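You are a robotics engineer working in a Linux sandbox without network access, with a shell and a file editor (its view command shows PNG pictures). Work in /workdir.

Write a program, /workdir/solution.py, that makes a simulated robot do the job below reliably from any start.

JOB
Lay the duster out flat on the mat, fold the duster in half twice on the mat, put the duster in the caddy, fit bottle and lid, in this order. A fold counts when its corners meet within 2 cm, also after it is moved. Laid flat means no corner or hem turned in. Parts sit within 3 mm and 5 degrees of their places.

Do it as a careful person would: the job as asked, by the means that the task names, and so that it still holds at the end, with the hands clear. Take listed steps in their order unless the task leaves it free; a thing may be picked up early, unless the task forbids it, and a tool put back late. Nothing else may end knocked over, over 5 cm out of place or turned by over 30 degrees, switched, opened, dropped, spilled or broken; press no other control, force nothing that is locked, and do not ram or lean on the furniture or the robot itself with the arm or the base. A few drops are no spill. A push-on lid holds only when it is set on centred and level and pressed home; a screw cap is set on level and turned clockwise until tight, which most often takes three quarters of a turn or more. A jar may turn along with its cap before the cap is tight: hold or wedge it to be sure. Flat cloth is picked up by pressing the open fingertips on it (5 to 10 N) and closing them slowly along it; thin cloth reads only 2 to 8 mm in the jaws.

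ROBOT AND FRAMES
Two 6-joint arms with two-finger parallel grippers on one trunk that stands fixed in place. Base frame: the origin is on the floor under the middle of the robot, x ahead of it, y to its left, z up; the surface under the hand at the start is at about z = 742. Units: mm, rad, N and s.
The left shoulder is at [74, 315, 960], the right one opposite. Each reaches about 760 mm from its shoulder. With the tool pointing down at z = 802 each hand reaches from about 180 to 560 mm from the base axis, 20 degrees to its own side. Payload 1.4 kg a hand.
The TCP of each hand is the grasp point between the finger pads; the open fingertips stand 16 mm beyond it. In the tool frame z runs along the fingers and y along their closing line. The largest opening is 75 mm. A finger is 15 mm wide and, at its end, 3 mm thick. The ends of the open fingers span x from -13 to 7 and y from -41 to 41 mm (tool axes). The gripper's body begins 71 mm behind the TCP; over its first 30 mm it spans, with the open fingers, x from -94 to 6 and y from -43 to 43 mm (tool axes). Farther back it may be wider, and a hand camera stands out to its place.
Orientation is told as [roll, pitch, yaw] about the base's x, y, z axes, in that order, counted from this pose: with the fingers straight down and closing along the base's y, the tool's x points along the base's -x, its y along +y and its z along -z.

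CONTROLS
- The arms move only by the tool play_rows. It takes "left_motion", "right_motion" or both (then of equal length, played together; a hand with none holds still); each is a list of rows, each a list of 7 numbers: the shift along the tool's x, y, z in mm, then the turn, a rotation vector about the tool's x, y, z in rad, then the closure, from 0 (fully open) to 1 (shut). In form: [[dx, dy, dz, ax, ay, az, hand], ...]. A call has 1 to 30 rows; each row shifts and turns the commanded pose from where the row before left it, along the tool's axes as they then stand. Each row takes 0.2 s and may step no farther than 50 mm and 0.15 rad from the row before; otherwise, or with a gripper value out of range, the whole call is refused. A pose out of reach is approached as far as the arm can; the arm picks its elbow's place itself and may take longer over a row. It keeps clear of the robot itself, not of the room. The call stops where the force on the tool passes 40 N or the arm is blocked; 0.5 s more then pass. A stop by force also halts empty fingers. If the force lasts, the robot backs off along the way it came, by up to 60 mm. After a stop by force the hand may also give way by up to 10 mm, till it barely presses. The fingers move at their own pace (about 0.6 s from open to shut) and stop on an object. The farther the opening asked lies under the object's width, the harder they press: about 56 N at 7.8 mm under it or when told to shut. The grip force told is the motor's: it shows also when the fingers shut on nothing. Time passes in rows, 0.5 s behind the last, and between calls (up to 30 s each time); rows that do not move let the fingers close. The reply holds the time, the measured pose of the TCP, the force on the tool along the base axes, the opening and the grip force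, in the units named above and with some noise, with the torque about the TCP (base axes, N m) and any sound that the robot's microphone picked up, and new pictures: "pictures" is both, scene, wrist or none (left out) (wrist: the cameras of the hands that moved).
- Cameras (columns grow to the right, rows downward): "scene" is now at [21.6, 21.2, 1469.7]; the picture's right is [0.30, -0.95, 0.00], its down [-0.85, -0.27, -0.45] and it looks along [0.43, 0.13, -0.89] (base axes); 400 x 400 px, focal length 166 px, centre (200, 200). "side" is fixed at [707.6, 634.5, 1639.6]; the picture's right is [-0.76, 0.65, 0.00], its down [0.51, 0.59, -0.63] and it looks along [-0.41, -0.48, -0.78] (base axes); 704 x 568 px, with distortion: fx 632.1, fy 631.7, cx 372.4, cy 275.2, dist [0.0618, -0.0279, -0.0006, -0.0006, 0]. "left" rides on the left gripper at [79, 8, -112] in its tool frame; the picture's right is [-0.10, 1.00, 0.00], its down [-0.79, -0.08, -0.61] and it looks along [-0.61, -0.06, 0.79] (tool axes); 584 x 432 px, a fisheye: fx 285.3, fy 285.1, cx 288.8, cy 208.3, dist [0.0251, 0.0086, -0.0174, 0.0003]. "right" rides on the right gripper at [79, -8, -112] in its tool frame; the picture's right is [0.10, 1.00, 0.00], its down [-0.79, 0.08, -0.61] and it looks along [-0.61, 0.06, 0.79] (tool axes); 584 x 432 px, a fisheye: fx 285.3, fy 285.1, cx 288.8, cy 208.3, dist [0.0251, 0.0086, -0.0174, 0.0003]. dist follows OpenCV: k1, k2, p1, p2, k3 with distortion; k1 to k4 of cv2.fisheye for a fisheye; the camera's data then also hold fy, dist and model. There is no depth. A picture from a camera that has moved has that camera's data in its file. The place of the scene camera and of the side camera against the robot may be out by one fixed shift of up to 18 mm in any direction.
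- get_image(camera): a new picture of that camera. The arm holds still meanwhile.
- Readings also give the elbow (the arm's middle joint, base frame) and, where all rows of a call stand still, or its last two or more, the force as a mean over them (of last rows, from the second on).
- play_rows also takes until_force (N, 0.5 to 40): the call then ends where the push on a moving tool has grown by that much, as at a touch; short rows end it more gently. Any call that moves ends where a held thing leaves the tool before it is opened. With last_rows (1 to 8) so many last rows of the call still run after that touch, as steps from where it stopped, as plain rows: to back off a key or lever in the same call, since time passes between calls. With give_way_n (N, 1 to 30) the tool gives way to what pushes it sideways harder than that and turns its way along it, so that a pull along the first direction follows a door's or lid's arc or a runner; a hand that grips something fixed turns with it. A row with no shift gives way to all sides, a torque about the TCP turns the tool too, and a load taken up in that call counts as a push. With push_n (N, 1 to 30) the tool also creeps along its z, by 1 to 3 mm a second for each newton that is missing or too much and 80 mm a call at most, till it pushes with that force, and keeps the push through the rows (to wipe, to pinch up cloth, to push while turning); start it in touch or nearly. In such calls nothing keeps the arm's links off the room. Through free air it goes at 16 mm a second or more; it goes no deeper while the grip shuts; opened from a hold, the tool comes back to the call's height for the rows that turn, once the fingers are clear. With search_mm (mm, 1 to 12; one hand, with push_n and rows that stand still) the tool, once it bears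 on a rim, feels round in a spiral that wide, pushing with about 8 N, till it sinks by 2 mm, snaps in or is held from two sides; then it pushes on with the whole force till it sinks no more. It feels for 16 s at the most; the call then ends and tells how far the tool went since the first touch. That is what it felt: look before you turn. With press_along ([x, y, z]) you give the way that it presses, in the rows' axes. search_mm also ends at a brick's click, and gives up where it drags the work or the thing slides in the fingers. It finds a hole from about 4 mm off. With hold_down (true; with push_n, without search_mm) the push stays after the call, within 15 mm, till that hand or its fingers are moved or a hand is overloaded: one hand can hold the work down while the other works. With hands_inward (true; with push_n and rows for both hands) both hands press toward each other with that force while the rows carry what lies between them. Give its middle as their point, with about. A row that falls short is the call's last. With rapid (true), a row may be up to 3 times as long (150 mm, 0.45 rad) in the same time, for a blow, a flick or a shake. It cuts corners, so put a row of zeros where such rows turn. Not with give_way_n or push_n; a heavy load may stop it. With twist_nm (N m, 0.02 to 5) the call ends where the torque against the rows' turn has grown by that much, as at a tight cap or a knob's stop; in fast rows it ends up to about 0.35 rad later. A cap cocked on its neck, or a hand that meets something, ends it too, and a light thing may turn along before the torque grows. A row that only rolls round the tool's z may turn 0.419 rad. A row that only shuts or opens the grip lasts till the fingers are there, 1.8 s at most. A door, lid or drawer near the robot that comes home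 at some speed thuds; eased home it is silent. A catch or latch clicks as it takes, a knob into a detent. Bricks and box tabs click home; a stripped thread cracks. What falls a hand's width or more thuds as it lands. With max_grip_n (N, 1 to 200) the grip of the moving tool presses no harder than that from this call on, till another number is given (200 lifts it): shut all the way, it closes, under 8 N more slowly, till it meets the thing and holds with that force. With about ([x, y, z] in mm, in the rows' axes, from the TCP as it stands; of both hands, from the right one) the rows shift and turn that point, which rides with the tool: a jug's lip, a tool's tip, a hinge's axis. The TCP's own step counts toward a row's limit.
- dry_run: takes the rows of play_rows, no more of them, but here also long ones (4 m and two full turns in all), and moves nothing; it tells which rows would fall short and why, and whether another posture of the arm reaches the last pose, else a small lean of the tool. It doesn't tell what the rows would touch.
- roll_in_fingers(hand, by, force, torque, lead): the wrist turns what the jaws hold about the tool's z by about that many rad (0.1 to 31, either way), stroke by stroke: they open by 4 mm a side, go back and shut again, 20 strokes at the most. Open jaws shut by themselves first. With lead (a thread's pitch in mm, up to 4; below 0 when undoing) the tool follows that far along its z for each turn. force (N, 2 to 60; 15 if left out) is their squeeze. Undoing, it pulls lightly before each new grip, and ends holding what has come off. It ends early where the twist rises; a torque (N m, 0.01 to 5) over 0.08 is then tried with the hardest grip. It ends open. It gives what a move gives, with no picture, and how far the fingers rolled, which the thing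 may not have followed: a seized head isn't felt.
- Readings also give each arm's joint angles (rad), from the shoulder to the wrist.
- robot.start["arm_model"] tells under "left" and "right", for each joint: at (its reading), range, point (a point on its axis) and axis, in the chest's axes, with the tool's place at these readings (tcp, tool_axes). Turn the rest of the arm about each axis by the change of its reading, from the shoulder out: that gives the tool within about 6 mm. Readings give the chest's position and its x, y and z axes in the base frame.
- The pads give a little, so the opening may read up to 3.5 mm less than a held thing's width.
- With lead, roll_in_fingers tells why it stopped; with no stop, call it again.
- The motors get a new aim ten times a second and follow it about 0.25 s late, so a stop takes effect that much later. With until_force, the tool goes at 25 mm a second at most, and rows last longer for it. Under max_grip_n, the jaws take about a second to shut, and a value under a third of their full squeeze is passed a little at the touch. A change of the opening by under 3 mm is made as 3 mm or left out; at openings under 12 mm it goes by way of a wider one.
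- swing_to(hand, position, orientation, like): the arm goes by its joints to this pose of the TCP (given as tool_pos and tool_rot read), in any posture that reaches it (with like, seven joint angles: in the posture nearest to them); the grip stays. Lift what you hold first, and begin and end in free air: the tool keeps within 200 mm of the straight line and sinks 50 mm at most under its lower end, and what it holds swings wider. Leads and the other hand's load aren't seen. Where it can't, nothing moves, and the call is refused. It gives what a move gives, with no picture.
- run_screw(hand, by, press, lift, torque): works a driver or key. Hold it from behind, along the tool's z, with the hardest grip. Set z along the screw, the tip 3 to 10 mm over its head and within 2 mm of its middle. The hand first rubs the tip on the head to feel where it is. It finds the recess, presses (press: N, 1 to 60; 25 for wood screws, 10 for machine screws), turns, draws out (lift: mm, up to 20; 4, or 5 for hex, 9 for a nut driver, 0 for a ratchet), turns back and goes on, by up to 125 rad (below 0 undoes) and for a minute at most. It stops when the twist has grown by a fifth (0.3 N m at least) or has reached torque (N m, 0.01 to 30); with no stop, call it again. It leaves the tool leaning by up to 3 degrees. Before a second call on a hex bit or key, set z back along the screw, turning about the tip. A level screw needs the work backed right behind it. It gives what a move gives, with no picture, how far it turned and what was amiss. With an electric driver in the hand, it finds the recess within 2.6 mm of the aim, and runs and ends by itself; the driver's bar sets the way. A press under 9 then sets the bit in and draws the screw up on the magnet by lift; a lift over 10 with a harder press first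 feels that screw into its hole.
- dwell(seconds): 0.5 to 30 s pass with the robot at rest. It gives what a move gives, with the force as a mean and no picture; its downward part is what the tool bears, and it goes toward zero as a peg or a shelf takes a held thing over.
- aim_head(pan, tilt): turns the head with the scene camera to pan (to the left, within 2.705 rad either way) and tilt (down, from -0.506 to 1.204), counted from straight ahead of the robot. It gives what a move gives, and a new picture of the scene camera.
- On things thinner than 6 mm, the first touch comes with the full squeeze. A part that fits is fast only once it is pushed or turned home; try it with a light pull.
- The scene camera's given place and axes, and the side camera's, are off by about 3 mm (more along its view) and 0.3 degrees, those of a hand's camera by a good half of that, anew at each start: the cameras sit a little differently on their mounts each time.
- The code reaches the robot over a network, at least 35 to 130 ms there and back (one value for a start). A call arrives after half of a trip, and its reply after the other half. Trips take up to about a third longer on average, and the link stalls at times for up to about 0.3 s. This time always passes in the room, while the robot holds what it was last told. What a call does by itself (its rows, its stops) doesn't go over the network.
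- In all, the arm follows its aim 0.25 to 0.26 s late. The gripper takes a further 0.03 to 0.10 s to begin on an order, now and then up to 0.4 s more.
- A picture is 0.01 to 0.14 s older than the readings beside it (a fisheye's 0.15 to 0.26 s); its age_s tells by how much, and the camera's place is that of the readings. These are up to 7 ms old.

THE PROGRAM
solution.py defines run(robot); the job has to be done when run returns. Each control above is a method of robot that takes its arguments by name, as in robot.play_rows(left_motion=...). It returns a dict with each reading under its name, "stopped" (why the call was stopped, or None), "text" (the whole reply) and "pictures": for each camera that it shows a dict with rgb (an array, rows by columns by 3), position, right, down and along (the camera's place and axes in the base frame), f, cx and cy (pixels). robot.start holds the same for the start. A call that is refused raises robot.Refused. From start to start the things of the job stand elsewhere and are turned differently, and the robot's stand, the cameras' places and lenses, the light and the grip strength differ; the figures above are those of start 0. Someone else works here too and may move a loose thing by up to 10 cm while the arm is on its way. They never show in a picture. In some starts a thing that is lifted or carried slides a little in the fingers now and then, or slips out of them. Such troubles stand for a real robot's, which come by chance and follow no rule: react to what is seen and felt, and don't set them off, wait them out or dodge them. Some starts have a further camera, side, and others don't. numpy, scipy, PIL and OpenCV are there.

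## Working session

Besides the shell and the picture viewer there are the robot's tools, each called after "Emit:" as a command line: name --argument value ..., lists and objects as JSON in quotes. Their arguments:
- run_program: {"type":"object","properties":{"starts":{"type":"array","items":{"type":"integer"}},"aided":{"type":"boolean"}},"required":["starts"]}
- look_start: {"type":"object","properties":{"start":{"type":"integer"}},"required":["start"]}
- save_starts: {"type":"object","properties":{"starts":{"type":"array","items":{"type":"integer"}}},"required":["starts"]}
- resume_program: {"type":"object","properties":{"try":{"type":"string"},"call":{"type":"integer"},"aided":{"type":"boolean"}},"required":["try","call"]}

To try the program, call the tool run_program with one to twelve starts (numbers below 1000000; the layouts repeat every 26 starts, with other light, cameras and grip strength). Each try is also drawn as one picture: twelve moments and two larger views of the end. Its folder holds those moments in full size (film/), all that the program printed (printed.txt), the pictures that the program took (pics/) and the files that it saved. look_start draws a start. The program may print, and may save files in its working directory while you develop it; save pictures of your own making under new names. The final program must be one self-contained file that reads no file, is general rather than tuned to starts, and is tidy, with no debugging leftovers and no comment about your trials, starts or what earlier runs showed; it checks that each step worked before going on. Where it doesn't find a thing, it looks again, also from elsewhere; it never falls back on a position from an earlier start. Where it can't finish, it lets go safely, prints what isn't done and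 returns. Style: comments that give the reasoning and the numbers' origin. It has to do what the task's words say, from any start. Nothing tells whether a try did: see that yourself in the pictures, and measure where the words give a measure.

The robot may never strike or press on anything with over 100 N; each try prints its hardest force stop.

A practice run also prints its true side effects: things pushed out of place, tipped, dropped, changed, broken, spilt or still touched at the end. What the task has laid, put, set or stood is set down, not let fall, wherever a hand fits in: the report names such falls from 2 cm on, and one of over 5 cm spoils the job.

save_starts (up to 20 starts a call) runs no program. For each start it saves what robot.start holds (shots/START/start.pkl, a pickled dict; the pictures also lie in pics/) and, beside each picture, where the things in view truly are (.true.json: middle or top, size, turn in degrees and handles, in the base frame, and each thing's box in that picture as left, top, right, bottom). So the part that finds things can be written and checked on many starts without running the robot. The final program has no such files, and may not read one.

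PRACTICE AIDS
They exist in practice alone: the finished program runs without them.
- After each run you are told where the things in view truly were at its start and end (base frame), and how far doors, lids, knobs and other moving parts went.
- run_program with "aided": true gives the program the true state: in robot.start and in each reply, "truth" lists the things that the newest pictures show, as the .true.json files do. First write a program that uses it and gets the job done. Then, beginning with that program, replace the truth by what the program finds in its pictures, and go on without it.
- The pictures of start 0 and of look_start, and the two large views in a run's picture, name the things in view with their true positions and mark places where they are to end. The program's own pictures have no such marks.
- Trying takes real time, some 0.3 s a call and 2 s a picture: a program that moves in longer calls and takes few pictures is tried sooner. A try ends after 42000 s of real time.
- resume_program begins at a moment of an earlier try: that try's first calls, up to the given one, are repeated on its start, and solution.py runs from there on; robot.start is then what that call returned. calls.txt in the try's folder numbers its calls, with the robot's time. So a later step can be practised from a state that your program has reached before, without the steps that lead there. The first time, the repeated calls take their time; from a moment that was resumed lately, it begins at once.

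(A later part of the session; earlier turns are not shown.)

```bash
cd /workdir && cat g1.py && python3 g1.py 052 051 050 2>/dev/null | cut -c1-230 | head -90
```

```text
import sys,glob,re,numpy as np
for run in sys.argv[1:]:
  for d in sorted(glob.glob(f'runs/{run}_start*')):
    ev=[];prev=None;t0=0
    for l in open(d+'/dev.txt'):
        t=re.match(r'\[\d+ (\d+)s\]',l)
        m=re.search(r'PINCH (\w)\w+ (\w)\w+ .* q (\S+) .* own (\d) ([\d.]+)',l)
        if m: ev.append('%s%s%s:%.0f(q%.1f)'%(m[1],m[2],m[4],float(m[5]),float(m[3])))
        if '] lifted' in l: ev.append('w'+'/'.join(re.findall(r'[\d.]+',l.split('lifted')[1])))
        m=re.search(r'\] second (\S+)',l)
        if m: ev.append('2nd'+m[1])
        m=re.search(r'lay way (\S+).*width (\d+)',l)
        if m: ev.append('W'+m[2])
        if 'ROUND' in l:
            sp=re.search(r'true (\S+)',l)[1]
            if any(e.startswith('2nd') for e in ev): print(d[-2:],prev,' '.join(ev),'->',sp,int(t[1])-t0)
            ev=[];prev=sp;t0=int(t[1])
86 0.20 lC1:67(q0.4) w2.7 2nd1.55 rC2:4(q0.9) w2.1 W250 -> 0.60 83
86 0.26 lC0:171(q0.6) w1.8 2nd0.02 rS1:41(q0.0) w2.4 W201 -> 0.43 89
86 0.43 lC2:3(q0.5) w3.0 2nd0.43 rC1:4(q0.7) w2.1 W251 -> 0.35 90
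86 0.35 rC1:4(q0.4) w2.4 2nd0.21 lC2:78(q0.5) w0.6 lC2:78(q0.5) w3.0 W260 -> 0.53 99
86 0.53 lC0:8(q0.8) w2.1 2nd0.20 rC1:2(q0.3) w2.4 W193 -> 0.63 87
87 0.24 lC2:56(q0.5) w2.2 2nd0.21 rC0:13(q0.1) w1.9 W319 2nd0.26 rC3:4(q0.5) w2.4 W215 -> 0.41 131
87 0.41 lC3:5(q0.7) w5.4 2nd0.03 rS0:7(q0.0) w1.6 W185 -> 0.41 87
87 0.41 lC1:11(q0.1) w1.9 2nd0.03 rS0:3(q0.0) w2.4 W215 -> 0.43 84
87 0.43 lC1:4(q0.4) w8.1 2nd1.09 rC3:28(q0.7) w2.4 W289 -> 0.53 85
87 0.63 lC3:3(q0.7) w2.2 2nd0.17 rC1:44(q0.1) w5.4 W243 -> 0.40 94
87 0.40 lC2:69(q0.4) w6.5 2nd0.39 rC0:3(q0.4) w2.2 W255 -> 0.47 86
88 0.20 lC3:4(q0.6) w2.4 2nd0.23 rC0:12(q0.3) w2.1 W243 -> 0.55 86
88 0.55 lC1:2(q1.0) w2.1 2nd1.87 rC3:27(q0.9) w2.1 W232 -> 0.41 84
88 0.41 lC3:2(q0.8) w2.1 2nd0.25 rC1:36(q0.1) w1.8 W323 2nd1.44 rC2:4(q0.9) w2.1 W226 -> 0.86 131
89 0.23 lC2:66(q0.5) w2.8 2nd0.11 rC0:2(q0.2) w3.6 W195 -> 0.30 87
89 0.30 lC3:4(q1.0) w2.2 2nd1.03 rC1:20(q0.5) w1.8 W289 -> 0.44 89
89 0.16 lC1:25(q0.3) w2.8 2nd0.06 rC3:12(q0.2) w3.6 W215 -> 0.43 89
89 0.43 lC0:9(q0.6) w2.0 2nd0.08 rC3:64(q0.2) w4.8 W210 -> 0.31 83
90 0.24 lC2:53(q0.1) w4.0 2nd0.17 rC0:3(q0.4) w1.9 W195 -> 0.55 83
90 0.18 lC0:1(q0.2) w4.4 2nd0.38 rC2:90(q0.3) w2.1 W243 -> 0.37 89
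90 0.37 lC3:77(q0.4) w2.9 2nd0.06 rC0:14(q0.2) w1.9 W165 -> 0.48 86
90 0.48 lC1:5(q0.4) w2.1 2nd0.52 rC3:42(q0.3) w4.8 W269 -> 0.42 84
90 0.42 lC0:3(q1.0) w2.1 2nd0.40 rC2:90(q0.2) w4.8 W268 -> 0.44 82
91 0.24 rC3:35(q0.6) w2.3 2nd0.25 lC1:2(q0.5) w2.0 W295 -> 0.43 90
92 0.21 rC1:3(q0.7) w2.2 2nd1.76 lC3:1(q0.8) w2.2 W357 2nd1.98 rC2:2(q0.9) w2.2 W231 -> 0.93 131
93 0.23 lC3:37(q0.9) w2.4 2nd1.67 rC1:4(q0.8) w3.1 W295 -> 0.51 80
93 0.43 lC2:1(q0.7) w1.4 2nd0.10 rC1:80(q0.1) w3.1 W245 -> 0.58 86
93 0.26 lC3:7(q0.4) w2.6 2nd0.29 rC1:10(q0.9) w0.0 rC1:4(q0.9) w2.2 W223 -> 0.30 97
93 0.30 lC0:15(q0.2) w2.2 2nd0.30 rC2:70(q0.1) w2.6 W283 -> 0.36 84
94 0.19 rC1:5(q0.4) w2.4 2nd0.54 lC3:7(q0.9) w8.9 W244 -> 0.61 85
94 0.61 rC1:56(q0.5) w2.6 2nd0.37 lS0:96(q0.0) w2.2 W277 -> 0.67 94
94 0.67 rC0:53(q0.9) w2.2 2nd0.24 lC2:13(q0.1) w2.4 W281 -> 0.38 89
95 0.18 lC3:3(q0.7) w2.6 2nd0.44 rC1:2(q0.4) w1.4 W293 -> 0.55 83
96 0.23 rC1:4(q0.3) w2.2 2nd0.31 lC3:4(q0.5) w2.2 W354 2nd1.59 rC0:5(q0.9) w2.2 W227 -> 0.97 129
96 0.24 rC0:75(q0.8) w4.5 2nd0.44 lC3:109(q0.8) w2.2 W218 -> 0.54 83
97 0.17 rC1:2(q0.4) w6.7 2nd0.02 lC0:3(q0.1) w4.6 W168 -> 0.29 85
97 0.29 rC2:70(q0.3) w5.3 2nd0.17 lC0:56(q0.3) w3.9 W274 -> 0.45 86
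97 0.28 rC1:20(q0.5) w0.0 rC1:22(q0.5) w0.0 rC1:28(q0.5) w2.1 2nd0.02 lS3:49(q0.0) w3.0 W178 -> 0.62 110
74 0.20 rC1:2(q0.2) w3.6 2nd0.00 -> 0.21 52
74 0.21 rC2:45(q0.5) w1.9 2nd0.39 lC0:19(q0.2) w0.0 lC0:31(q0.2) w2.9 W243 -> 0.45 92
74 0.43 rS3:70(q0.0) w2.2 2nd0.17 lC2:103(q0.6) w2.2 W198 -> 0.49 92
74 0.49 rC0:9(q0.4) w2.4 2nd0.06 lC2:33(q0.1) w2.9 W341 2nd0.10 lC3:50(q0.1) w1.9 W222 -> 0.72 132
75 0.22 lC2:59(q0.6) w2.8 2nd0.28 rC0:5(q0.5) w2.1 W254 -> 0.42 87
75 0.38 lC1:2(q0.8) w2.2 2nd0.51 rC3:18(q0.9) w2.0 W308 -> 0.61 86
76 0.19 lC3:5(q0.5) w2.5 2nd0.29 rC0:7(q0.8) w2.2 W166 -> 0.49 80
76 0.49 lC1:4(q0.7) w2.3 2nd0.20 rC3:17(q0.3) w2.2 W311 -> 0.54 83
76 0.54 lC2:5(q0.8) w2.2 2nd0.46 rC1:88(q0.2) w1.8 W234 -> 0.53 88
76 0.53 lC3:5(q0.5) w2.2 2nd0.05 rC1:18(q0.1) w2.2 W331 2nd0.46 rC2:2(q0.8) w5.4 W198 -> 0.38 129
76 0.39 lS3:42(q0.0) w2.8 2nd0.36 rC1:36(q0.4) w3.8 W277 -> 0.44 83
76 0.44 lC0:14(q0.5) w2.2 2nd0.16 rC2:46(q0.1) w1.4 W302 -> 0.50 82
77 0.22 rC3:3(q0.7) w2.3 2nd1.82 lC2:76(q0.8) w2.1 W261 -> 0.49 86
77 0.20 rC2:9(q0.4) w2.5 2nd1.17 lC1:77(q0.5) w3.2 W263 -> 0.59 89
78 0.20 lC1:8(q0.4) w2.4 2nd0.10 rC3:29(q0.2) w2.1 W245 -> 0.48 83
78 0.27 lC3:103(q0.8) w2.1 2nd0.17 rC0:33(q0.2) w3.1 W226 -> 0.55 83
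79 0.23 lC3:6(q0.6) w2.1 2nd0.08 rC0:8(q0.2) w1.8 W307 -> 0.73 90
79 0.20 lC3:29(q0.4) w2.3 2nd0.15 rC1:5(q0.3) w2.1 W339 2nd0.27 rC0:4(q0.2) w2.3 W216 -> 0.82 134
80 0.22 lC3:27(q0.6) w2.1 2nd0.88 rC1:4(q0.5) w2.2 W333 2nd0.26 rC0:9(q0.4) w2.1 W219 -> 0.84 126
80 0.30 lC3:181(q0.8) w4.1 2nd0.03 rS3:5(q0.0) w2.0 W150 -> 0.23 81
80 0.23 lC1:73(q0.7) w2.8 2nd0.28 rC3:9(q0.4) w6.2 W242 -> 0.52 86
81 0.21 rC3:32(q0.1) w2.3 2nd0.20 lC0:7(q0.1) w3.8 W289 -> 0.51 95
81 0.57 rC2:3(q1.0) w2.3 2nd0.30 lC1:27(q0.4) w2.3 W309 -> 0.50 86
81 0.50 rC3:3(q1.0) w2.3 2nd0.50 lC1:3(q0.8) w2.3 W366 2nd0.77 lC0:9(q0.3) w1.9 W209 -> 0.84 125
81 0.40 rC0:118(q0.9) w3.4 2nd0.21 lC2:5(q0.2) w3.0 W234 -> 0.33 85
81 0.33 rC0:80(q0.3) w2.7 2nd0.18 lC2:3(q0.3) w1.9 W265 -> 0.46 83
82 0.25 rC3:26(q0.6) w3.5 2nd0.14 lC1:57(q0.3) w3.9 W171 -> 0.26 88
82 0.26 rC2:2(q0.9) w2.0 2nd0.81 lC3:112(q0.4) w2.3 W290 -> 0.67 83
82 0.27 rC1:168(q0.7) w2.0 2nd0.10 lC3:3(q0.3) w2.0 W156 -> 0.37 88
82 0.37 rC3:3(q1.0) w2.3 2nd1.22 lC1:120(q0.6) w1.6 W293 -> 0.53 81
82 0.53 rC0:3(q1.0) w2.7 2nd0.82 lC1:89(q0.4) w2.0 W292 -> 0.69 89
83 0.21 lC1:56(q0.1) w2.3 2nd0.16 rC3:4(q0.6) w2.1 W247 -> 0.37 83
83 0.37 lC2:2(q1.0) w2.1 2nd1.12 rC0:57(q0.5) w2.1 W311 -> 0.47 88
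83 0.60 lC0:4(q0.9) w2.1 2nd0.13 rC3:41(q0.5) w2.7 W188 -> 0.65 87
84 0.20 lC3:31(q0.2) w3.5 2nd0.43 rC1:73(q0.8) w2.3 W201 -> 0.31 89
84 0.31 rC1:27(q0.2) w3.5 2nd0.61 lC3:72(q0.3) w2.3 W310 -> 0.40 86
84 0.40 lC2:4(q0.7) w2.3 2nd0.14 rC0:80(q0.1) w2.3 W325 2nd1.43 rC1:5(q0.7) w2.0 W231 -> 0.88 130
84 0.19 lC3:21(q0.2) w2.9 2nd0.18 rC0:13(q0.1) w3.5 W229 -> 0.54 90
85 0.25 lC0:59(q0.2) w3.7 2nd0.57 rC2:5(q0.9) w2.2 W264 -> 0.47 90
85 0.27 lC1:179(q0.4) w2.0 2nd0.04 rC0:17(q0.1) w3.7 W174 -> 0.29 80
85 0.29 lC3:43(q0.4) w2.0 2nd1.34 rC1:3(q0.8) w2.2 W330 2nd1.01 lC0:8(q0.5) w2.2 W258 -> 0.76 136
```

```bash
cd /workdir && python3 sm.py 052 | cut -c1-700; grep -h "flat?\|IRON\|ROUND" runs/052_start88/dev.txt | tail -42 | cut -c1-190
```

```text
86 .20 dL+.60 L+.88 i.91 xi.93 i.96 i.99 i1.00 F[149x300]11/41@363 F[149x147]41@420 .26 dL-.43 dL+.35 dL+.53 dL-.63 L-.69 L+.79
87 .24 dL+dL-.41 dL-.41 dL-.43 dL+.53 L-.63 dL+.40 dL+.47 L-.77 i.82 i.95 i.94 i.99 i.98 F[147x302]5/18@894
88 .20 dL+.55 dL+.41 dL+dL-.86 i.92 i.97 i.98 i.97 xi.98 !.83 i.93 i.93 i.94 i.96 i.97 i.98 L+.92 i.94 i.92 i.93 L-.81
89 .23 dL+.30 dL+.44 L-.79 i.81 i.86 i.88 i.92 L+.97 i.99 i1.00 F[146x296]14/15@526 F[148x148]20@592 CF[218x141]124@660 .16 dL-.43 dL+.31
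90 .24 dL+.55 L-.84 i.92 i!.97 i.99 i1.00 F[146x300]3/22@346 F[150x147]23@406 CF[145x154]21@467 .18 dL+.37 dL-.48 dL+.42 dL+.44
91 .24 dL+.43 L-.76 i.88 i.86 i.86 i.89 L-.96 i.99 i1.00 F[148x300]10/30@456 F[151x149]22@517 CF[138x152]17@585
92 .21 dL+dL-.93 i.98 i1.00 i.99 i1.00 i1.00 F[150x298]5/6@366 F[148x149]7@426 CF[149x152]12@492
93 .23 dL+.51 L+.43 dL-.58 L-.61 L+.83 i.95 i.97 i.99 F[141x295]4/15@475 F[150x146]25@538 CF[146x152]27@601 .26 dL+.30 dL+.36 L-.61
94 .19 dL+.61 dL-.67 L+.67 dL-.38 L+.64 L-.72 i.80 i.83 i.81 i.85 L-.77 i.80 i.83 i.89 L+.92 i.96 i.98 i1.00 F[146x301]2/9@886
95 .18 dL+.55 L-.93 i.96 i.99 i1.00 F[147x290]7/31@308 F[151x147]26@373 CF[142x150]21@439
96 .23 dL+dL-.97 i.99 i1.00 i1.00 F[149x298]4/10@314 F[149x148]9@374 CF[150x153]32@438 .24 dL+.54 L-.94 i.94 i!!!!!.94 i.97 i.98 F[141x298]3/5@776 F[149x145]18@836
97 .17 dL+.29 dL+.45 L-.72 L+.91 i.98 i1.00 F[148x301]4/4@406 F[148x146]16@473 CF[150x150]22@544 .28 dL+.62 L-.86 i.93 i.96 i.97 i.97
[259 562s] flat? flaw [68.1 20.1  7.4 25.3] cut [0. 0. 0. 0.] out -9.46 yaw -0.06
[259 562s] IRON [322.6 -75.1] [549.1 -88.3] lack 68.11 bulge 14.77 slack 13.54 outward 9.18 aside [ 0. -0.] insets (11, 11)
[273 592s] ROUND 11 spread 0.94 true 0.93 top 764.00 gaps [282.9 237.1 249.7 290.4 344.7 399.4] unseen 0 [1.0, 0.73, 0.2, 0.16]
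[273 592s] flat? flaw [39.1 18.7  8.6 22. ] cut [0. 0. 0. 0.] out 7.34 yaw -0.07
[273 592s] flat? flaw [39.1 18.7  8.6 22. ] cut [0. 0. 0. 0.] out 7.34 yaw -0.07
[273 592s] IRON [331.2 -88.7] [ 586.5 -106.4] lack 39.14 bulge 16.73 slack 20.14 outward 0.00 aside [ 0. -0.] insets (11, 55)
[287 622s] ROUND 12 spread 0.94 true 0.94 top 763.00 gaps [283.  233.2 258.6 289.1 350.4 397.5] unseen 0 [1.0, 1.0, 0.17, 0.16]
[287 622s] flat? flaw [36.5 16.4  9.1 19. ] cut [0. 0. 0. 0.] out 14.24 yaw 0.00
[287 622s] flat? flaw [36.5 16.4  9.1 19. ] cut [0. 0. 0. 0.] out 14.24 yaw 0.00
[287 622s] IRON [ 610.2 -110.7] [596.7 167.5] lack 16.44 bulge 4.09 slack 22.79 outward 12.09 aside [-0.9 17.7] insets (11, 11)
[301 647s] ROUND 13 spread 0.96 true 0.96 top 764.00 gaps [284.  245.2 261.1 294.7 367.  397.3] unseen 0 [0.9, 0.78, 0.26, 0.23]
[301 647s] flat? flaw [19.3  2.6  2.7 13.6] cut [14.1 14.1  1.  11.8] out 3.81 yaw 0.01
[301 647s] flat? flaw [19.3  2.6  2.7 13.6] cut [14.1 14.1  1.  11.8] out 3.81 yaw 0.01
[301 647s] IRON [316.6 165.6] [ 365.6 -111.9] lack 13.21 bulge 16.94 slack 26.15 outward 24.94 aside [-2.8 16. ] insets (11, 11)
[315 676s] ROUND 14 spread 0.97 true 0.97 top 755.00 gaps [286.2 263.  283.2 295.2 385.6 410.7] unseen 0 [1.0, 0.76, 0.58, 0.24]
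[315 676s] flat? flaw [13.7  2.2  4.8  3.3] cut [7.9 7.9 1.6 7.2] out 3.44 yaw 0.06
[315 676s] flat? flaw [13.7  2.2  4.8  3.3] cut [7.9 7.9 1.6 7.2] out 3.44 yaw 0.06
[315 676s] IRON [579.9 186.4] [290.2 174.9] lack 5.10 bulge 1.78 slack 8.25 outward 21.44 aside [-0. -0.] insets (11, 100)
[329 709s] ROUND 15 spread 0.96 true 0.98 top 756.00 gaps [294.  264.  287.3 295.2 391.8 413.8] unseen 0 [0.95, 0.38, 0.32, 0.17]
[329 709s] flat? flaw [19.8  2.7  4.6  4.9] cut [6.6 4.9 0.8 6.6] out -15.55 yaw 0.01
[329 709s] flat? flaw [19.8  2.7  4.6  4.9] cut [6.6 4.9 0.8 6.6] out -15.55 yaw 0.01
[329 709s] flat? flaw [19.8  2.7  4.6  4.9] cut [6.6 4.9 0.8 6.6] out -15.55 yaw 0.01
[350 753s] ROUND 16 spread 0.92 true 0.92 top 760.00 gaps [273.1 269.8 288.4 292.1 404.6 389.1] unseen 0 [0.83, 0.61, 0.45, 0.29]
[350 753s] flat? flaw [28.8 14.3  7.1 10.9] cut [0. 0. 0. 0.] out -17.48 yaw 0.03
[350 753s] flat? flaw [28.8 14.3  7.1 10.9] cut [0. 0. 0. 0.] out -17.48 yaw 0.03
[350 753s] IRON [582.2 -83.8] [587.1 196.8] lack 14.34 bulge 10.41 slack 17.97 outward 29.97 aside [0. 0.] insets (11, 11)
[364 780s] ROUND 17 spread 0.95 true 0.94 top 757.00 gaps [276.  284.2 288.1 294.1 406.6 401.1] unseen 0 [0.99, 0.98, 0.16, 0.16]
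[364 780s] flat? flaw [15.6 11.6  6.4  9.7] cut [0. 0. 0. 0.] out -17.63 yaw -0.01
[364 780s] flat? flaw [15.6 11.6  6.4  9.7] cut [0. 0. 0. 0.] out -17.63 yaw -0.01
[364 780s] IRON [340.  -89.1] [619.4 -91.5] lack 15.56 bulge 6.37 slack 8.39 outward 5.70 aside [ 0. -0.] insets (11, 55)
[378 810s] ROUND 18 spread 0.91 true 0.92 top 759.00 gaps [272.  268.3 289.4 285.2 403.5 384.2] unseen 0 [1.0, 0.78, 0.44, 0.28]
[378 810s] flat? flaw [30.5 10.4 17.   9.2] cut [0. 0. 0. 0.] out -4.30 yaw 0.04
[378 810s] flat? flaw [30.5 10.4 17.   9.2] cut [0. 0. 0. 0.] out -4.30 yaw 0.04
[378 810s] IRON [622.9 186. ] [345.1 176. ] lack 16.99 bulge 9.90 slack 9.81 outward 17.90 aside [-0. -0.] insets (11, 55)
[392 837s] ROUND 19 spread 0.93 true 0.93 top 757.00 gaps [278.1 271.9 295.4 294.1 410.4 394.7] unseen 0 [1.0, 1.0, 0.3, 0.25]
[392 837s] flat? flaw [25.1 10.9  7.1  5.3] cut [0. 0. 0. 0.] out -18.53 yaw 0.04
[392 837s] flat? flaw [25.1 10.9  7.1  5.3] cut [0. 0. 0. 0.] out -18.53 yaw 0.04
[392 837s] flat? flaw [25.1 10.9  7.1  5.3] cut [0. 0. 0. 0.] out -18.53 yaw 0.04
[412 881s] ROUND 20 spread 0.80 true 0.81 top 767.00 gaps [293.  244.6 279.1 215.6 379.3 352.7] unseen 0 [0.96, 0.7, 0.39, 0.19]
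[412 881s] flat? flaw [56.5  5.7 63.4 15.2] cut [0. 0. 0. 0.] out -26.42 yaw 0.06
[412 881s] flat? flaw [56.5  5.7 63.4 15.2] cut [0. 0. 0. 0.] out -26.42 yaw 0.06
[412 881s] IRON [300.5 200.2] [317.9 -79.1] lack 15.16 bulge 10.06 slack 59.95 outward 11.60 aside [ 0. -0.] insets (11, 11)
```

```bash
cd /workdir && grep -n "SHORT\|FAILED\|IRON\|STOPPED\|INSTEP\|tight" runs/052_start96/dev.txt | sed -n 1,40p | cut -c1-420; grep -n "SHORT\|FAILED\|IRON\|STOPPED" runs/052_start90/dev.txt | cut -c1-420 | head; cat src/p04_looking.py | sed -n 1,75p
```

```text
36:[77 175s] IRON [309.6 178. ] [ 243.3 -107.7] lack 1.69 bulge 1.46 slack 13.79 outward 0.00 aside [-0. -0.] insets (11, 11)
44:[91 202s] IRON [580.5 121.8] [309.5 188.3] lack 15.97 bulge 5.76 slack 1.60 outward 7.46 aside [-0.  0.] insets (55, 11)
52:[105 233s] IRON [246.3 -88.9] [ 526.7 -152.7] lack 7.42 bulge 1.71 slack 2.63 outward 9.71 aside [28.7 -6.5] insets (11, 11)
67:[127 286s] STOPPED stopped in row 5 (left hand): the held thing left the tool; the commanded pose is now the measured one | 
68:[127 286s] SHORT [] gap 56.28 [[0.499, 0.858, 1.503, 0.767, 1.566, -1.684], [0.311, 0.668, 1.883, 0.507, 1.47, 1.98]]
76:[140 313s] INSTEP left [-0.3  0.3  0.1]
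101:[173 364s] INSTEP right [-0.7 -2.6  0.9]
180:[301 618s] IRON [274.6 136.3] [ 285.6 -155.2] lack 3.28 bulge 7.86 slack 24.59 outward 0.00 aside [ 0. -0.] insets (11, 11)
188:[315 646s] IRON [ 283.2 -154.6] [ 535.7 -174. ] lack 41.73 bulge 4.71 slack 6.39 outward 12.71 aside [ 9.7 -0.8] insets (11, 55)
190:[321 660s] SHORT ["row 6 (row 6: the arm would meet the robot's body; short by 15.0 mm and 0.052 rad)"] gap 17.32 [[1.014, 0.886, 1.486, 0.372, 1.611, 1.454], [0.154, 1.227, 0.801, 1.114, 1.287, -0.139]]
191:[322 661s] SHORT ["row 1 (row 1: the arm would meet the robot's body; short by 23.0 mm and 0.07 rad)"] gap 18.25 [[1.014, 0.886, 1.487, 0.372, 1.611, 1.454], [0.152, 1.227, 0.79, 1.078, 1.285, -0.151]]
192:[322 661s] FAILED row 1 (row 1: the arm would meet the robot's body; short by 23.0 mm and 0.07 rad)
193:[324 663s] SHORT ["row 1 (row 1: the arm would meet the robot's body; short by 30.0 mm and 0.017 rad)"] gap 15.38 [[1.02, 0.885, 1.468, 0.327, 1.599, 1.465], [0.137, 1.213, 0.758, 1.11, 1.253, -0.163]]
194:[324 663s] FAILED retreat row 1 (row 1: the arm would meet the robot's body; short by 30.0 mm and 0.017 rad)
195:[326 665s] SHORT ["row 1 (row 1: the arm would meet the robot's body; short by 30.0 mm and 0.017 rad)"] gap 27.34 [[1.02, 0.885, 1.468, 0.327, 1.599, 1.465], [0.116, 1.198, 0.654, 1.213, 1.27, -0.195]]
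196:[326 665s] FAILED retreat row 1 (row 1: the arm would meet the robot's body; short by 30.0 mm and 0.017 rad)
197:[328 667s] SHORT ["row 1 (row 1: the arm would meet the robot's body; short by 30.0 mm and 0.017 rad)"] gap 39.33 [[1.02, 0.884, 1.47, 0.325, 1.6, 1.465], [0.097, 1.156, 0.608, 1.272, 1.27, -0.217]]
198:[328 667s] FAILED retreat row 1 (row 1: the arm would meet the robot's body; short by 30.0 mm and 0.017 rad)
199:[330 669s] SHORT ["row 1 (row 1: the arm would meet the robot's body; short by 30.0 mm and 0.017 rad)"] gap 54.51 [[1.02, 0.884, 1.471, 0.324, 1.6, 1.465], [0.076, 1.091, 0.563, 1.343, 1.269, -0.238]]
200:[330 669s] FAILED retreat row 1 (row 1: the arm would meet the robot's body; short by 30.0 mm and 0.017 rad)
201:[332 677s] INSTEP left [-15.5  27.3   6.7]
202:[334 679s] INSTEP right [ 1.5  0.  -1.6]
208:[337 680s] IRON [565.   98.1] [281.7 113.6] lack 11.23 bulge 4.19 slack 16.27 outward 12.19 aside [-0.  0.] insets (11, 11)
216:[351 706s] IRON [280.7 120.6] [ 280.  -157.7] lack 16.72 bulge 5.41 slack 7.94 outward 3.83 aside [-0. -0.] insets (11, 11)
231:[373 748s] STOPPED stopped in row 5 (left hand): the held thing left the tool; the commanded pose is now the measured one | 
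232:[373 748s] SHORT [] gap 57.01 [[0.597, 0.799, 1.615, 0.713, 1.564, -1.441], [0.211, 0.618, 2.009, 0.405, 1.394, 1.936]]
240:[386 775s] INSTEP left [0.  0.1 0.1]
265:[420 828s] INSTEP right [-0.2 -2.   0.2]
43:[77 176s] IRON [299.4 233.4] [299.5 -39.7] lack 21.85 bulge 10.77 slack 45.30 outward 5.00 aside [-0.   0.5] insets (11, 11)
51:[91 203s] IRON [542.4 250.8] [292.2 245.2] lack 44.78 bulge 1.86 slack 1.30 outward 9.86 aside [20.6  0.5] insets (100, 11)
54:[102 228s] SHORT ['row 2 (row 2: the arm would meet the other arm; short by 4.0 mm and 0.0 rad)'] gap 0.47 [[0.008, 1.056, 1.123, 1.03, 1.604, 1.166], [1.181, 1.255, 0.731, 0.615, 1.588, 0.032]]
55:[103 229s] SHORT ['row 1 (row 1: the arm would meet the other arm; short by 27.0 mm and 0.035 rad)'] gap 10.69 [[-0.001, 1.0, 1.092, 1.072, 1.601, 1.16], [1.181, 1.253, 0.732, 0.614, 1.589, 0.033]]
56:[103 229s] FAILED row 1 (row 1: the arm would meet the other arm; short by 27.0 mm and 0.035 rad)
57:[105 232s] SHORT ['row 4 (row 4: the arm would meet the other arm; short by 17.0 mm and 0.0 rad)'] gap -17.39 [[-0.007, 0.916, 0.911, 1.302, 1.604, 1.152], [1.184, 0.998, 0.995, 0.58, 1.588, 0.039]]
65:[113 246s] IRON [262.3 -25.3] [541.9 -34.3] lack 15.22 bulge 3.23 slack 12.10 outward 11.23 aside [35.1 -1.1] insets (11, 11)
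73:[127 275s] IRON [575.2 246.6] [297.  225.9] lack 16.05 bulge 10.91 slack 10.02 outward 18.91 aside [1.4 0.1] insets (55, 11)


# ----------------------------------------------------------------------------
# Looking
# ----------------------------------------------------------------------------

def scene_view(rig, target):
    """A picture from the head, turned to the target."""
    pan = np.clip(heading(target), -2.7, 2.7)
    tilt = np.clip(np.arctan2(1470 - MAT_Z, norm(target[:2]) - 20), 0, 1.2)   # the head is at z = 1470
    return View(rig.take(rig.robot.aim_head(pan=float(pan), tilt=float(tilt)))["pictures"]["scene"])


def find_mat(view):
    """The mat in a picture from the head, or None."""
    for part in blobs(view.blue(), 300):
        points = view.on_plane(np.argwhere(part)[:, ::-1], MAT_Z)[:, :2]
        centre, size, angle = cv2.minAreaRect(points.astype(np.float32))
        if np.abs(np.array(size) / (2 * MAT_HALF) - 1).max() > 0.15:
            continue
        border = view.on_plane(mat_border(view), MAT_Z)
        first = np.r_[centre, wrap(np.radians(angle), np.pi / 2)]
        border = border[np.abs(Square(first[:2], first[2], MAT_HALF).outside(border)) < 25]
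        if len(border) > 60:
            fit = least_squares(lambda x: Square(x[:2], x[2], MAT_HALF).outside(border), first,
                                loss="soft_l1", f_scale=3, x_scale=[1, 1, 0.005]).x
            return Square(fit[:2], fit[2], MAT_HALF)
    return None


def viewpoint(rig, hand, points, distance, unlike=(), divide=None, wish=-UP):
    """A pose from which the hand's camera sees these points past its shut fingers, looking about along `wish`.

    With `divide`, the arm keeps to its own side of that y, for the other's sake."""
    offset, mount = hand_camera(hand)
    points, now = np.reshape(points, (-1, 3)), rig.angles(hand)
    centre, best = points.mean(0), (np.inf, None)
    home, rng = bearing(hand, centre), rig.chance
    for _ in range(5000):
        rot = turn(rng.uniform(-0.2, 1.0) * at(along(home - np.pi / 2), 0)) @ \
            facing(home + rng.uniform(-2.0, 2.0), rng.uniform(-0.7, 0.3))
        sight = rot @ mount @ unit([rng.uniform(-0.6, 0.6), rng.uniform(-0.5, -0.1), 1])
        eye = centre - sight * distance * rng.uniform(0.85, 1.2)
        p = eye - rot @ offset
        if sight @ wish < 0.7 or (p + TIP * rot[:, 2])[2] < MAT_Z + 55 or not reaches(hand, p, rot):
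            continue
        c = (points - eye) @ rot @ mount
        radius = np.hypot(c[:, 0], c[:, 1]) + 1e-9
        uv = (289, 208) + 285 * c[:, :2] * (np.arctan2(radius, c[:, 2]) / radius)[:, None]
        seen = (uv[:, 1] > 12) & (np.hypot(*(uv - (289, 208)).T) < 275) & ~behind_gripper(uv, 0)
        q = inverse(hand, p, rot)[0]
        cost = 8 * (1 - seen.mean()) + 3 * (1 - sight @ wish) + abs(norm(eye - centre) / distance - 1)
        cost += 0.1 * np.abs(q - now).max() + sum(max(0.0, 1.5 - norm(eye - v.p) / 100) for v in unlike)
        if cost >= best[0]:
            continue
        shape = balls(hand, q)
        if divide is None:
            apart = gap(shape, balls(OTHER[hand], rig.angles(OTHER[hand])))
        else:
            apart = 2 * (SIDE[hand] * (shape[:, 1] - divide) - shape[:, 3]).min()
        if apart > 30 and rig.room_gap(hand, q) > 20:
            best = cost, (p, rot)
    if best[1] is None:
        raise Failed("the %s hand finds no place to look from" % hand)
    return best[1]


def park(rig, hands, still=0):
    goals = {hand: rest_stance(hand) for hand in hands
             if norm(rig.arms[hand].goal[0] - rest_stance(hand).pose(hand)[0]) > 1}
    if goals:
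        rig.swing(goals, still)


def look_at(rig, hands, points, distance, unlike=(), wish=-UP):
```

```bash
cd /workdir && sed -n 95,279p src/p01_geometry.py
```

```text
             ((20, 0, 0), (0, 1, 0), q[1]),
             ((0, 0, 264), (0, 1, 0), q[2] - np.pi / 2),
             ((245, 0, 60), (0, 1, 0), q[3]),
             ((74, 0, 0), (0, 0, s), q[4] - np.pi / 2),
             ((0, 0, 0), (-s, 0, 0), q[5])]
    p, rot, points, axes = arm_base(hand), np.eye(3), [], []
    for offset, axis, angle in links:
        p = p + rot @ offset
        points.append(p)
        axes.append(rot @ axis)
        rot = rot @ turn(np.multiply(axis, angle))
    tool = rot @ np.array([[0, 0, 1], [0, 1, 0], [-1, 0, 0]])
    return p + rot @ (166.3, 0, -44), tool, np.array(points), np.array(axes)


def inverse(hand, p, rot):
    """Joint angles (elbow up) and the reach in mm that is left to spare."""
    s = SIDE[hand]
    wrist = p - 44 * rot[:, 0] - 166.3 * rot[:, 2] - arm_base(hand)
    azimuth = heading(wrist)
    out = at(along(azimuth), 0)
    across = np.array([-out[1], out[0], 0.0])
    z = rot[:, 2]
    pitch = np.arctan2(-z[2], z @ out)
    r = np.hypot(*wrist[:2]) - 20 - 74 * np.cos(pitch)
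    h = wrist[2] + 74 * np.sin(pitch)
    upper, fore, span = 264.0, np.hypot(245, 60), np.hypot(r, h)
    bend = np.arccos(np.clip((span**2 - upper**2 - fore**2) / (2 * upper * fore), -1, 1))
    shoulder = np.arctan2(r, h) - np.arctan2(fore * np.sin(bend), upper + fore * np.cos(bend))
    elbow = bend + np.arctan2(60, 245)
    x0 = -np.sin(pitch) * out - np.cos(pitch) * UP
    y0 = np.array([z[1] * x0[2] - z[2] * x0[1], z[2] * x0[0] - z[0] * x0[2], z[0] * x0[1] - z[1] * x0[0]])
    roll = np.arctan2(rot[:, 0] @ y0, rot[:, 0] @ x0)
    q = [-s * azimuth, shoulder, elbow, pitch - shoulder - elbow + np.pi / 2,
         np.pi / 2 + s * np.arcsin(np.clip(z @ across, -1, 1)), -s * roll]
    return np.array(q), upper + fore - span


def reaches(hand, p, rot, spare=SPARE, margin=MARGIN):
    q, left = inverse(hand, p, rot)
    return left >= spare and np.all(q >= JOINT_MIN + margin) and np.all(q <= JOINT_MAX - margin)


# Balls that cover a hand, as x, y, z in the tool's axes and radius: from the task's
# figures for the fingers, body and camera, and the pictures for the rest.
HAND_BALLS = np.array([(-8, 0, -22, 24), (-24, 0, -55, 38), (-44, 0, -88, 52), (-44, 52, -80, 26),
                       (-44, -52, -80, 26), (-80, 29, -86, 21), (-80, -29, -86, 21), (-8, 29, -86, 21), (-8, -29, -86, 21),
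                       (-44, 0, -135, 40), (35, 0, -118, 22), (84, 0, -116, 24)], float)
FINGER_BALLS = np.array([(-3, 30, 0, 22), (-3, -30, 0, 22), (-25, 44, -45, 26), (-25, -44, -45, 26)], float)   # open


def balls(hand, q):
    """Balls that cover the hand, wrist and arm at these joint angles: x, y, z, radius."""
    p, rot, points, axes = forward(hand, q)
    shoulder, elbow, wrist, last = points[1:5]
    arm = [last, last + 62 * SIDE[hand] * axes[4]] + [*np.linspace(wrist, elbow, 5), (shoulder + elbow) / 2, shoulder]
    radii = [44, 44, 52, 62, 64, 74, 76, 44, 44]    # the forearm is cranked, so it needs larger ones
    return np.vstack([np.c_[p + HAND_BALLS[:, :3] @ rot.T, HAND_BALLS[:, 3]], np.c_[arm, radii]])


def gap(a, b):
    """The least distance between two sets of balls."""
    return float((np.linalg.norm(a[:, None, :3] - b[:, :3], axis=2) - a[:, None, 3] - b[:, 3]).min())


def body_gap(hand, q):
    """How clear an arm keeps of its own shoulder and of the beam that carries it.

    The robot cuts a move short of these; the sizes are fitted to where dry_run says so."""
    p, rot = forward(hand, q)[:2]
    shape = np.vstack([np.c_[p + FINGER_BALLS[:, :3] @ rot.T, FINGER_BALLS[:, 3]], balls(hand, q)])
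    beam = np.hypot(np.maximum(shape[:, 0] - 175, 0), np.maximum(shape[:, 2] - 870, 0)) - shape[:, 3]
    return min(beam[:-1].min(), gap(shape[:len(FINGER_BALLS) + len(HAND_BALLS)], shape[-2:]) - 22)


def bearing(hand, p):
    return heading(np.asarray(p)[:2] - arm_base(hand)[:2])


def facing(yaw, pitch=0.0, roll=0.0):
    """Fingers down, closing across the heading `yaw`, then swung forward by `pitch` and to the left by `roll`.

    The hand's camera is at the back and looks along that heading."""
    return turn(yaw * UP) @ turn([0, -pitch, 0]) @ turn([roll, 0, 0]) @ FINGERS_DOWN


class Stance:
    """Where the middle of the fingertips is (x = -3, z = 16 in the tool) and how the hand faces."""

    def __init__(self, tips, yaw, pitch=0.0, roll=0.0):
        self.tips, self.yaw, self.pitch, self.roll = np.array(tips, float), float(yaw), float(pitch), float(roll)

    def moved(self, shift):
        return Stance(self.tips + shift, self.yaw, self.pitch, self.roll)

    def raised_to(self, z):
        return self.moved((z - self.tips[2]) * UP)

    def swung(self, way):
        """The fingers swung further toward this level direction, by its length in rad."""
        ahead = along(self.yaw)
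        return Stance(self.tips, self.yaw, self.pitch + way @ ahead, self.roll + way @ left_of(ahead))

    def pointing(self):
        return facing(self.yaw, self.pitch, self.roll)[:, 2]

    def leant(self, hand, lean):
        rot = turn(at(lean * along(bearing(hand, self.tips) - np.pi / 2), 0)) @ facing(self.yaw, self.pitch, self.roll)
        return self.tips - rot @ (-3, 0, TIP), rot

    def lean(self, hand):
        """How far the hand must swing away from its shoulder to get there; None if it cannot."""
        for high in np.arange(0, 1.75, 0.1):
            if reaches(hand, *self.leant(hand, high)):
                low = max(high - 0.1, 0)
                for _ in range(5 if high else 0):
                    middle = (low + high) / 2
                    low, high = (low, middle) if reaches(hand, *self.leant(hand, middle)) else (middle, high)
                return high
        return None

    def eased(self, hand):
        """Turned back about the fingers where the last joint would pass its end stop."""
        stance = self
        for _ in range(3):
            p, rot = stance.leant(hand, 0)
            last = inverse(hand, p, rot)[0][5]
            if abs(last) <= 1.954:
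                break
            rot = rot @ turn(SIDE[hand] * (last - np.clip(last, -1.95, 1.95)) * UP)
            stance = stance_of(self.tips - rot @ (-3, 0, TIP), rot)
        return stance

    def pose(self, hand):
        """The tool's pose; for a place that is too far, or too near the robot, at the nearest one that will do."""
        stance = self.eased(hand)
        for _ in range(20):
            pose = stance.leant(hand, 0)
            if inverse(hand, *pose)[1] < SPARE:
                pose = stance.leant(hand, stance.lean(hand) or 0)
            if not reaches(hand, *pose):
                pose = within_range(hand, *pose)
            lacking = -body_gap(hand, inverse(hand, *pose)[0]) if stance.tips[0] < 380 else 0
            if lacking <= 0:
                break
            stance = stance.moved((lacking + 1, 0, 0))
        return pose


def within_range(hand, p, rot):
    """The nearest pose that the joints allow. The fingertips' place goes first: 1 mm of it counts as 3 degrees."""
    low, high = np.maximum(JOINT_MIN + MARGIN, (-3, -3, 0.72, -3, -3, -3)), JOINT_MAX - MARGIN    # that elbow leaves SPARE
    q, tips = np.clip(inverse(hand, p, rot)[0], low, high), p + rot @ (-3, 0, TIP)
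    for _ in range(8):
        place, tool, points, axes = forward(hand, q)
        place = place + tool @ (-3, 0, TIP)
        error, slope = np.r_[tips - place, 20 * turn_vector(rot @ tool.T)], np.vstack([np.cross(axes, place - points).T, 20 * axes.T])
        step = lsq_linear(slope, error, (np.maximum(low - q, -0.25), np.minimum(high - q, 0.25)), method="bvls").x
        q = q + step
        if norm(step) < 0.003:
            break
    return forward(hand, q)[:2]


def backed(pose, distance):
    return pose[0] - distance * pose[1][:, 2], pose[1]


def stance_of(p, rot):
    yaw, back, roll = Rotation.from_matrix(rot @ FINGERS_DOWN).as_euler("ZYX")
    return Stance(p + rot @ (-3, 0, TIP), yaw, -back, roll)


def poses_of(stances):
    return {hand: stance.pose(hand) for hand, stance in stances.items()}


def angles_of(poses):
    return {hand: inverse(hand, *pose)[0] for hand, pose in poses.items()}


def wrist_yaw(hand, tips, yaw, most=1.8):
    """The yaw nearest to `yaw` that the last joint allows at this place."""
    home = bearing(hand, tips)
    return home + float(np.clip(wrap(yaw - home), -most, most))
```

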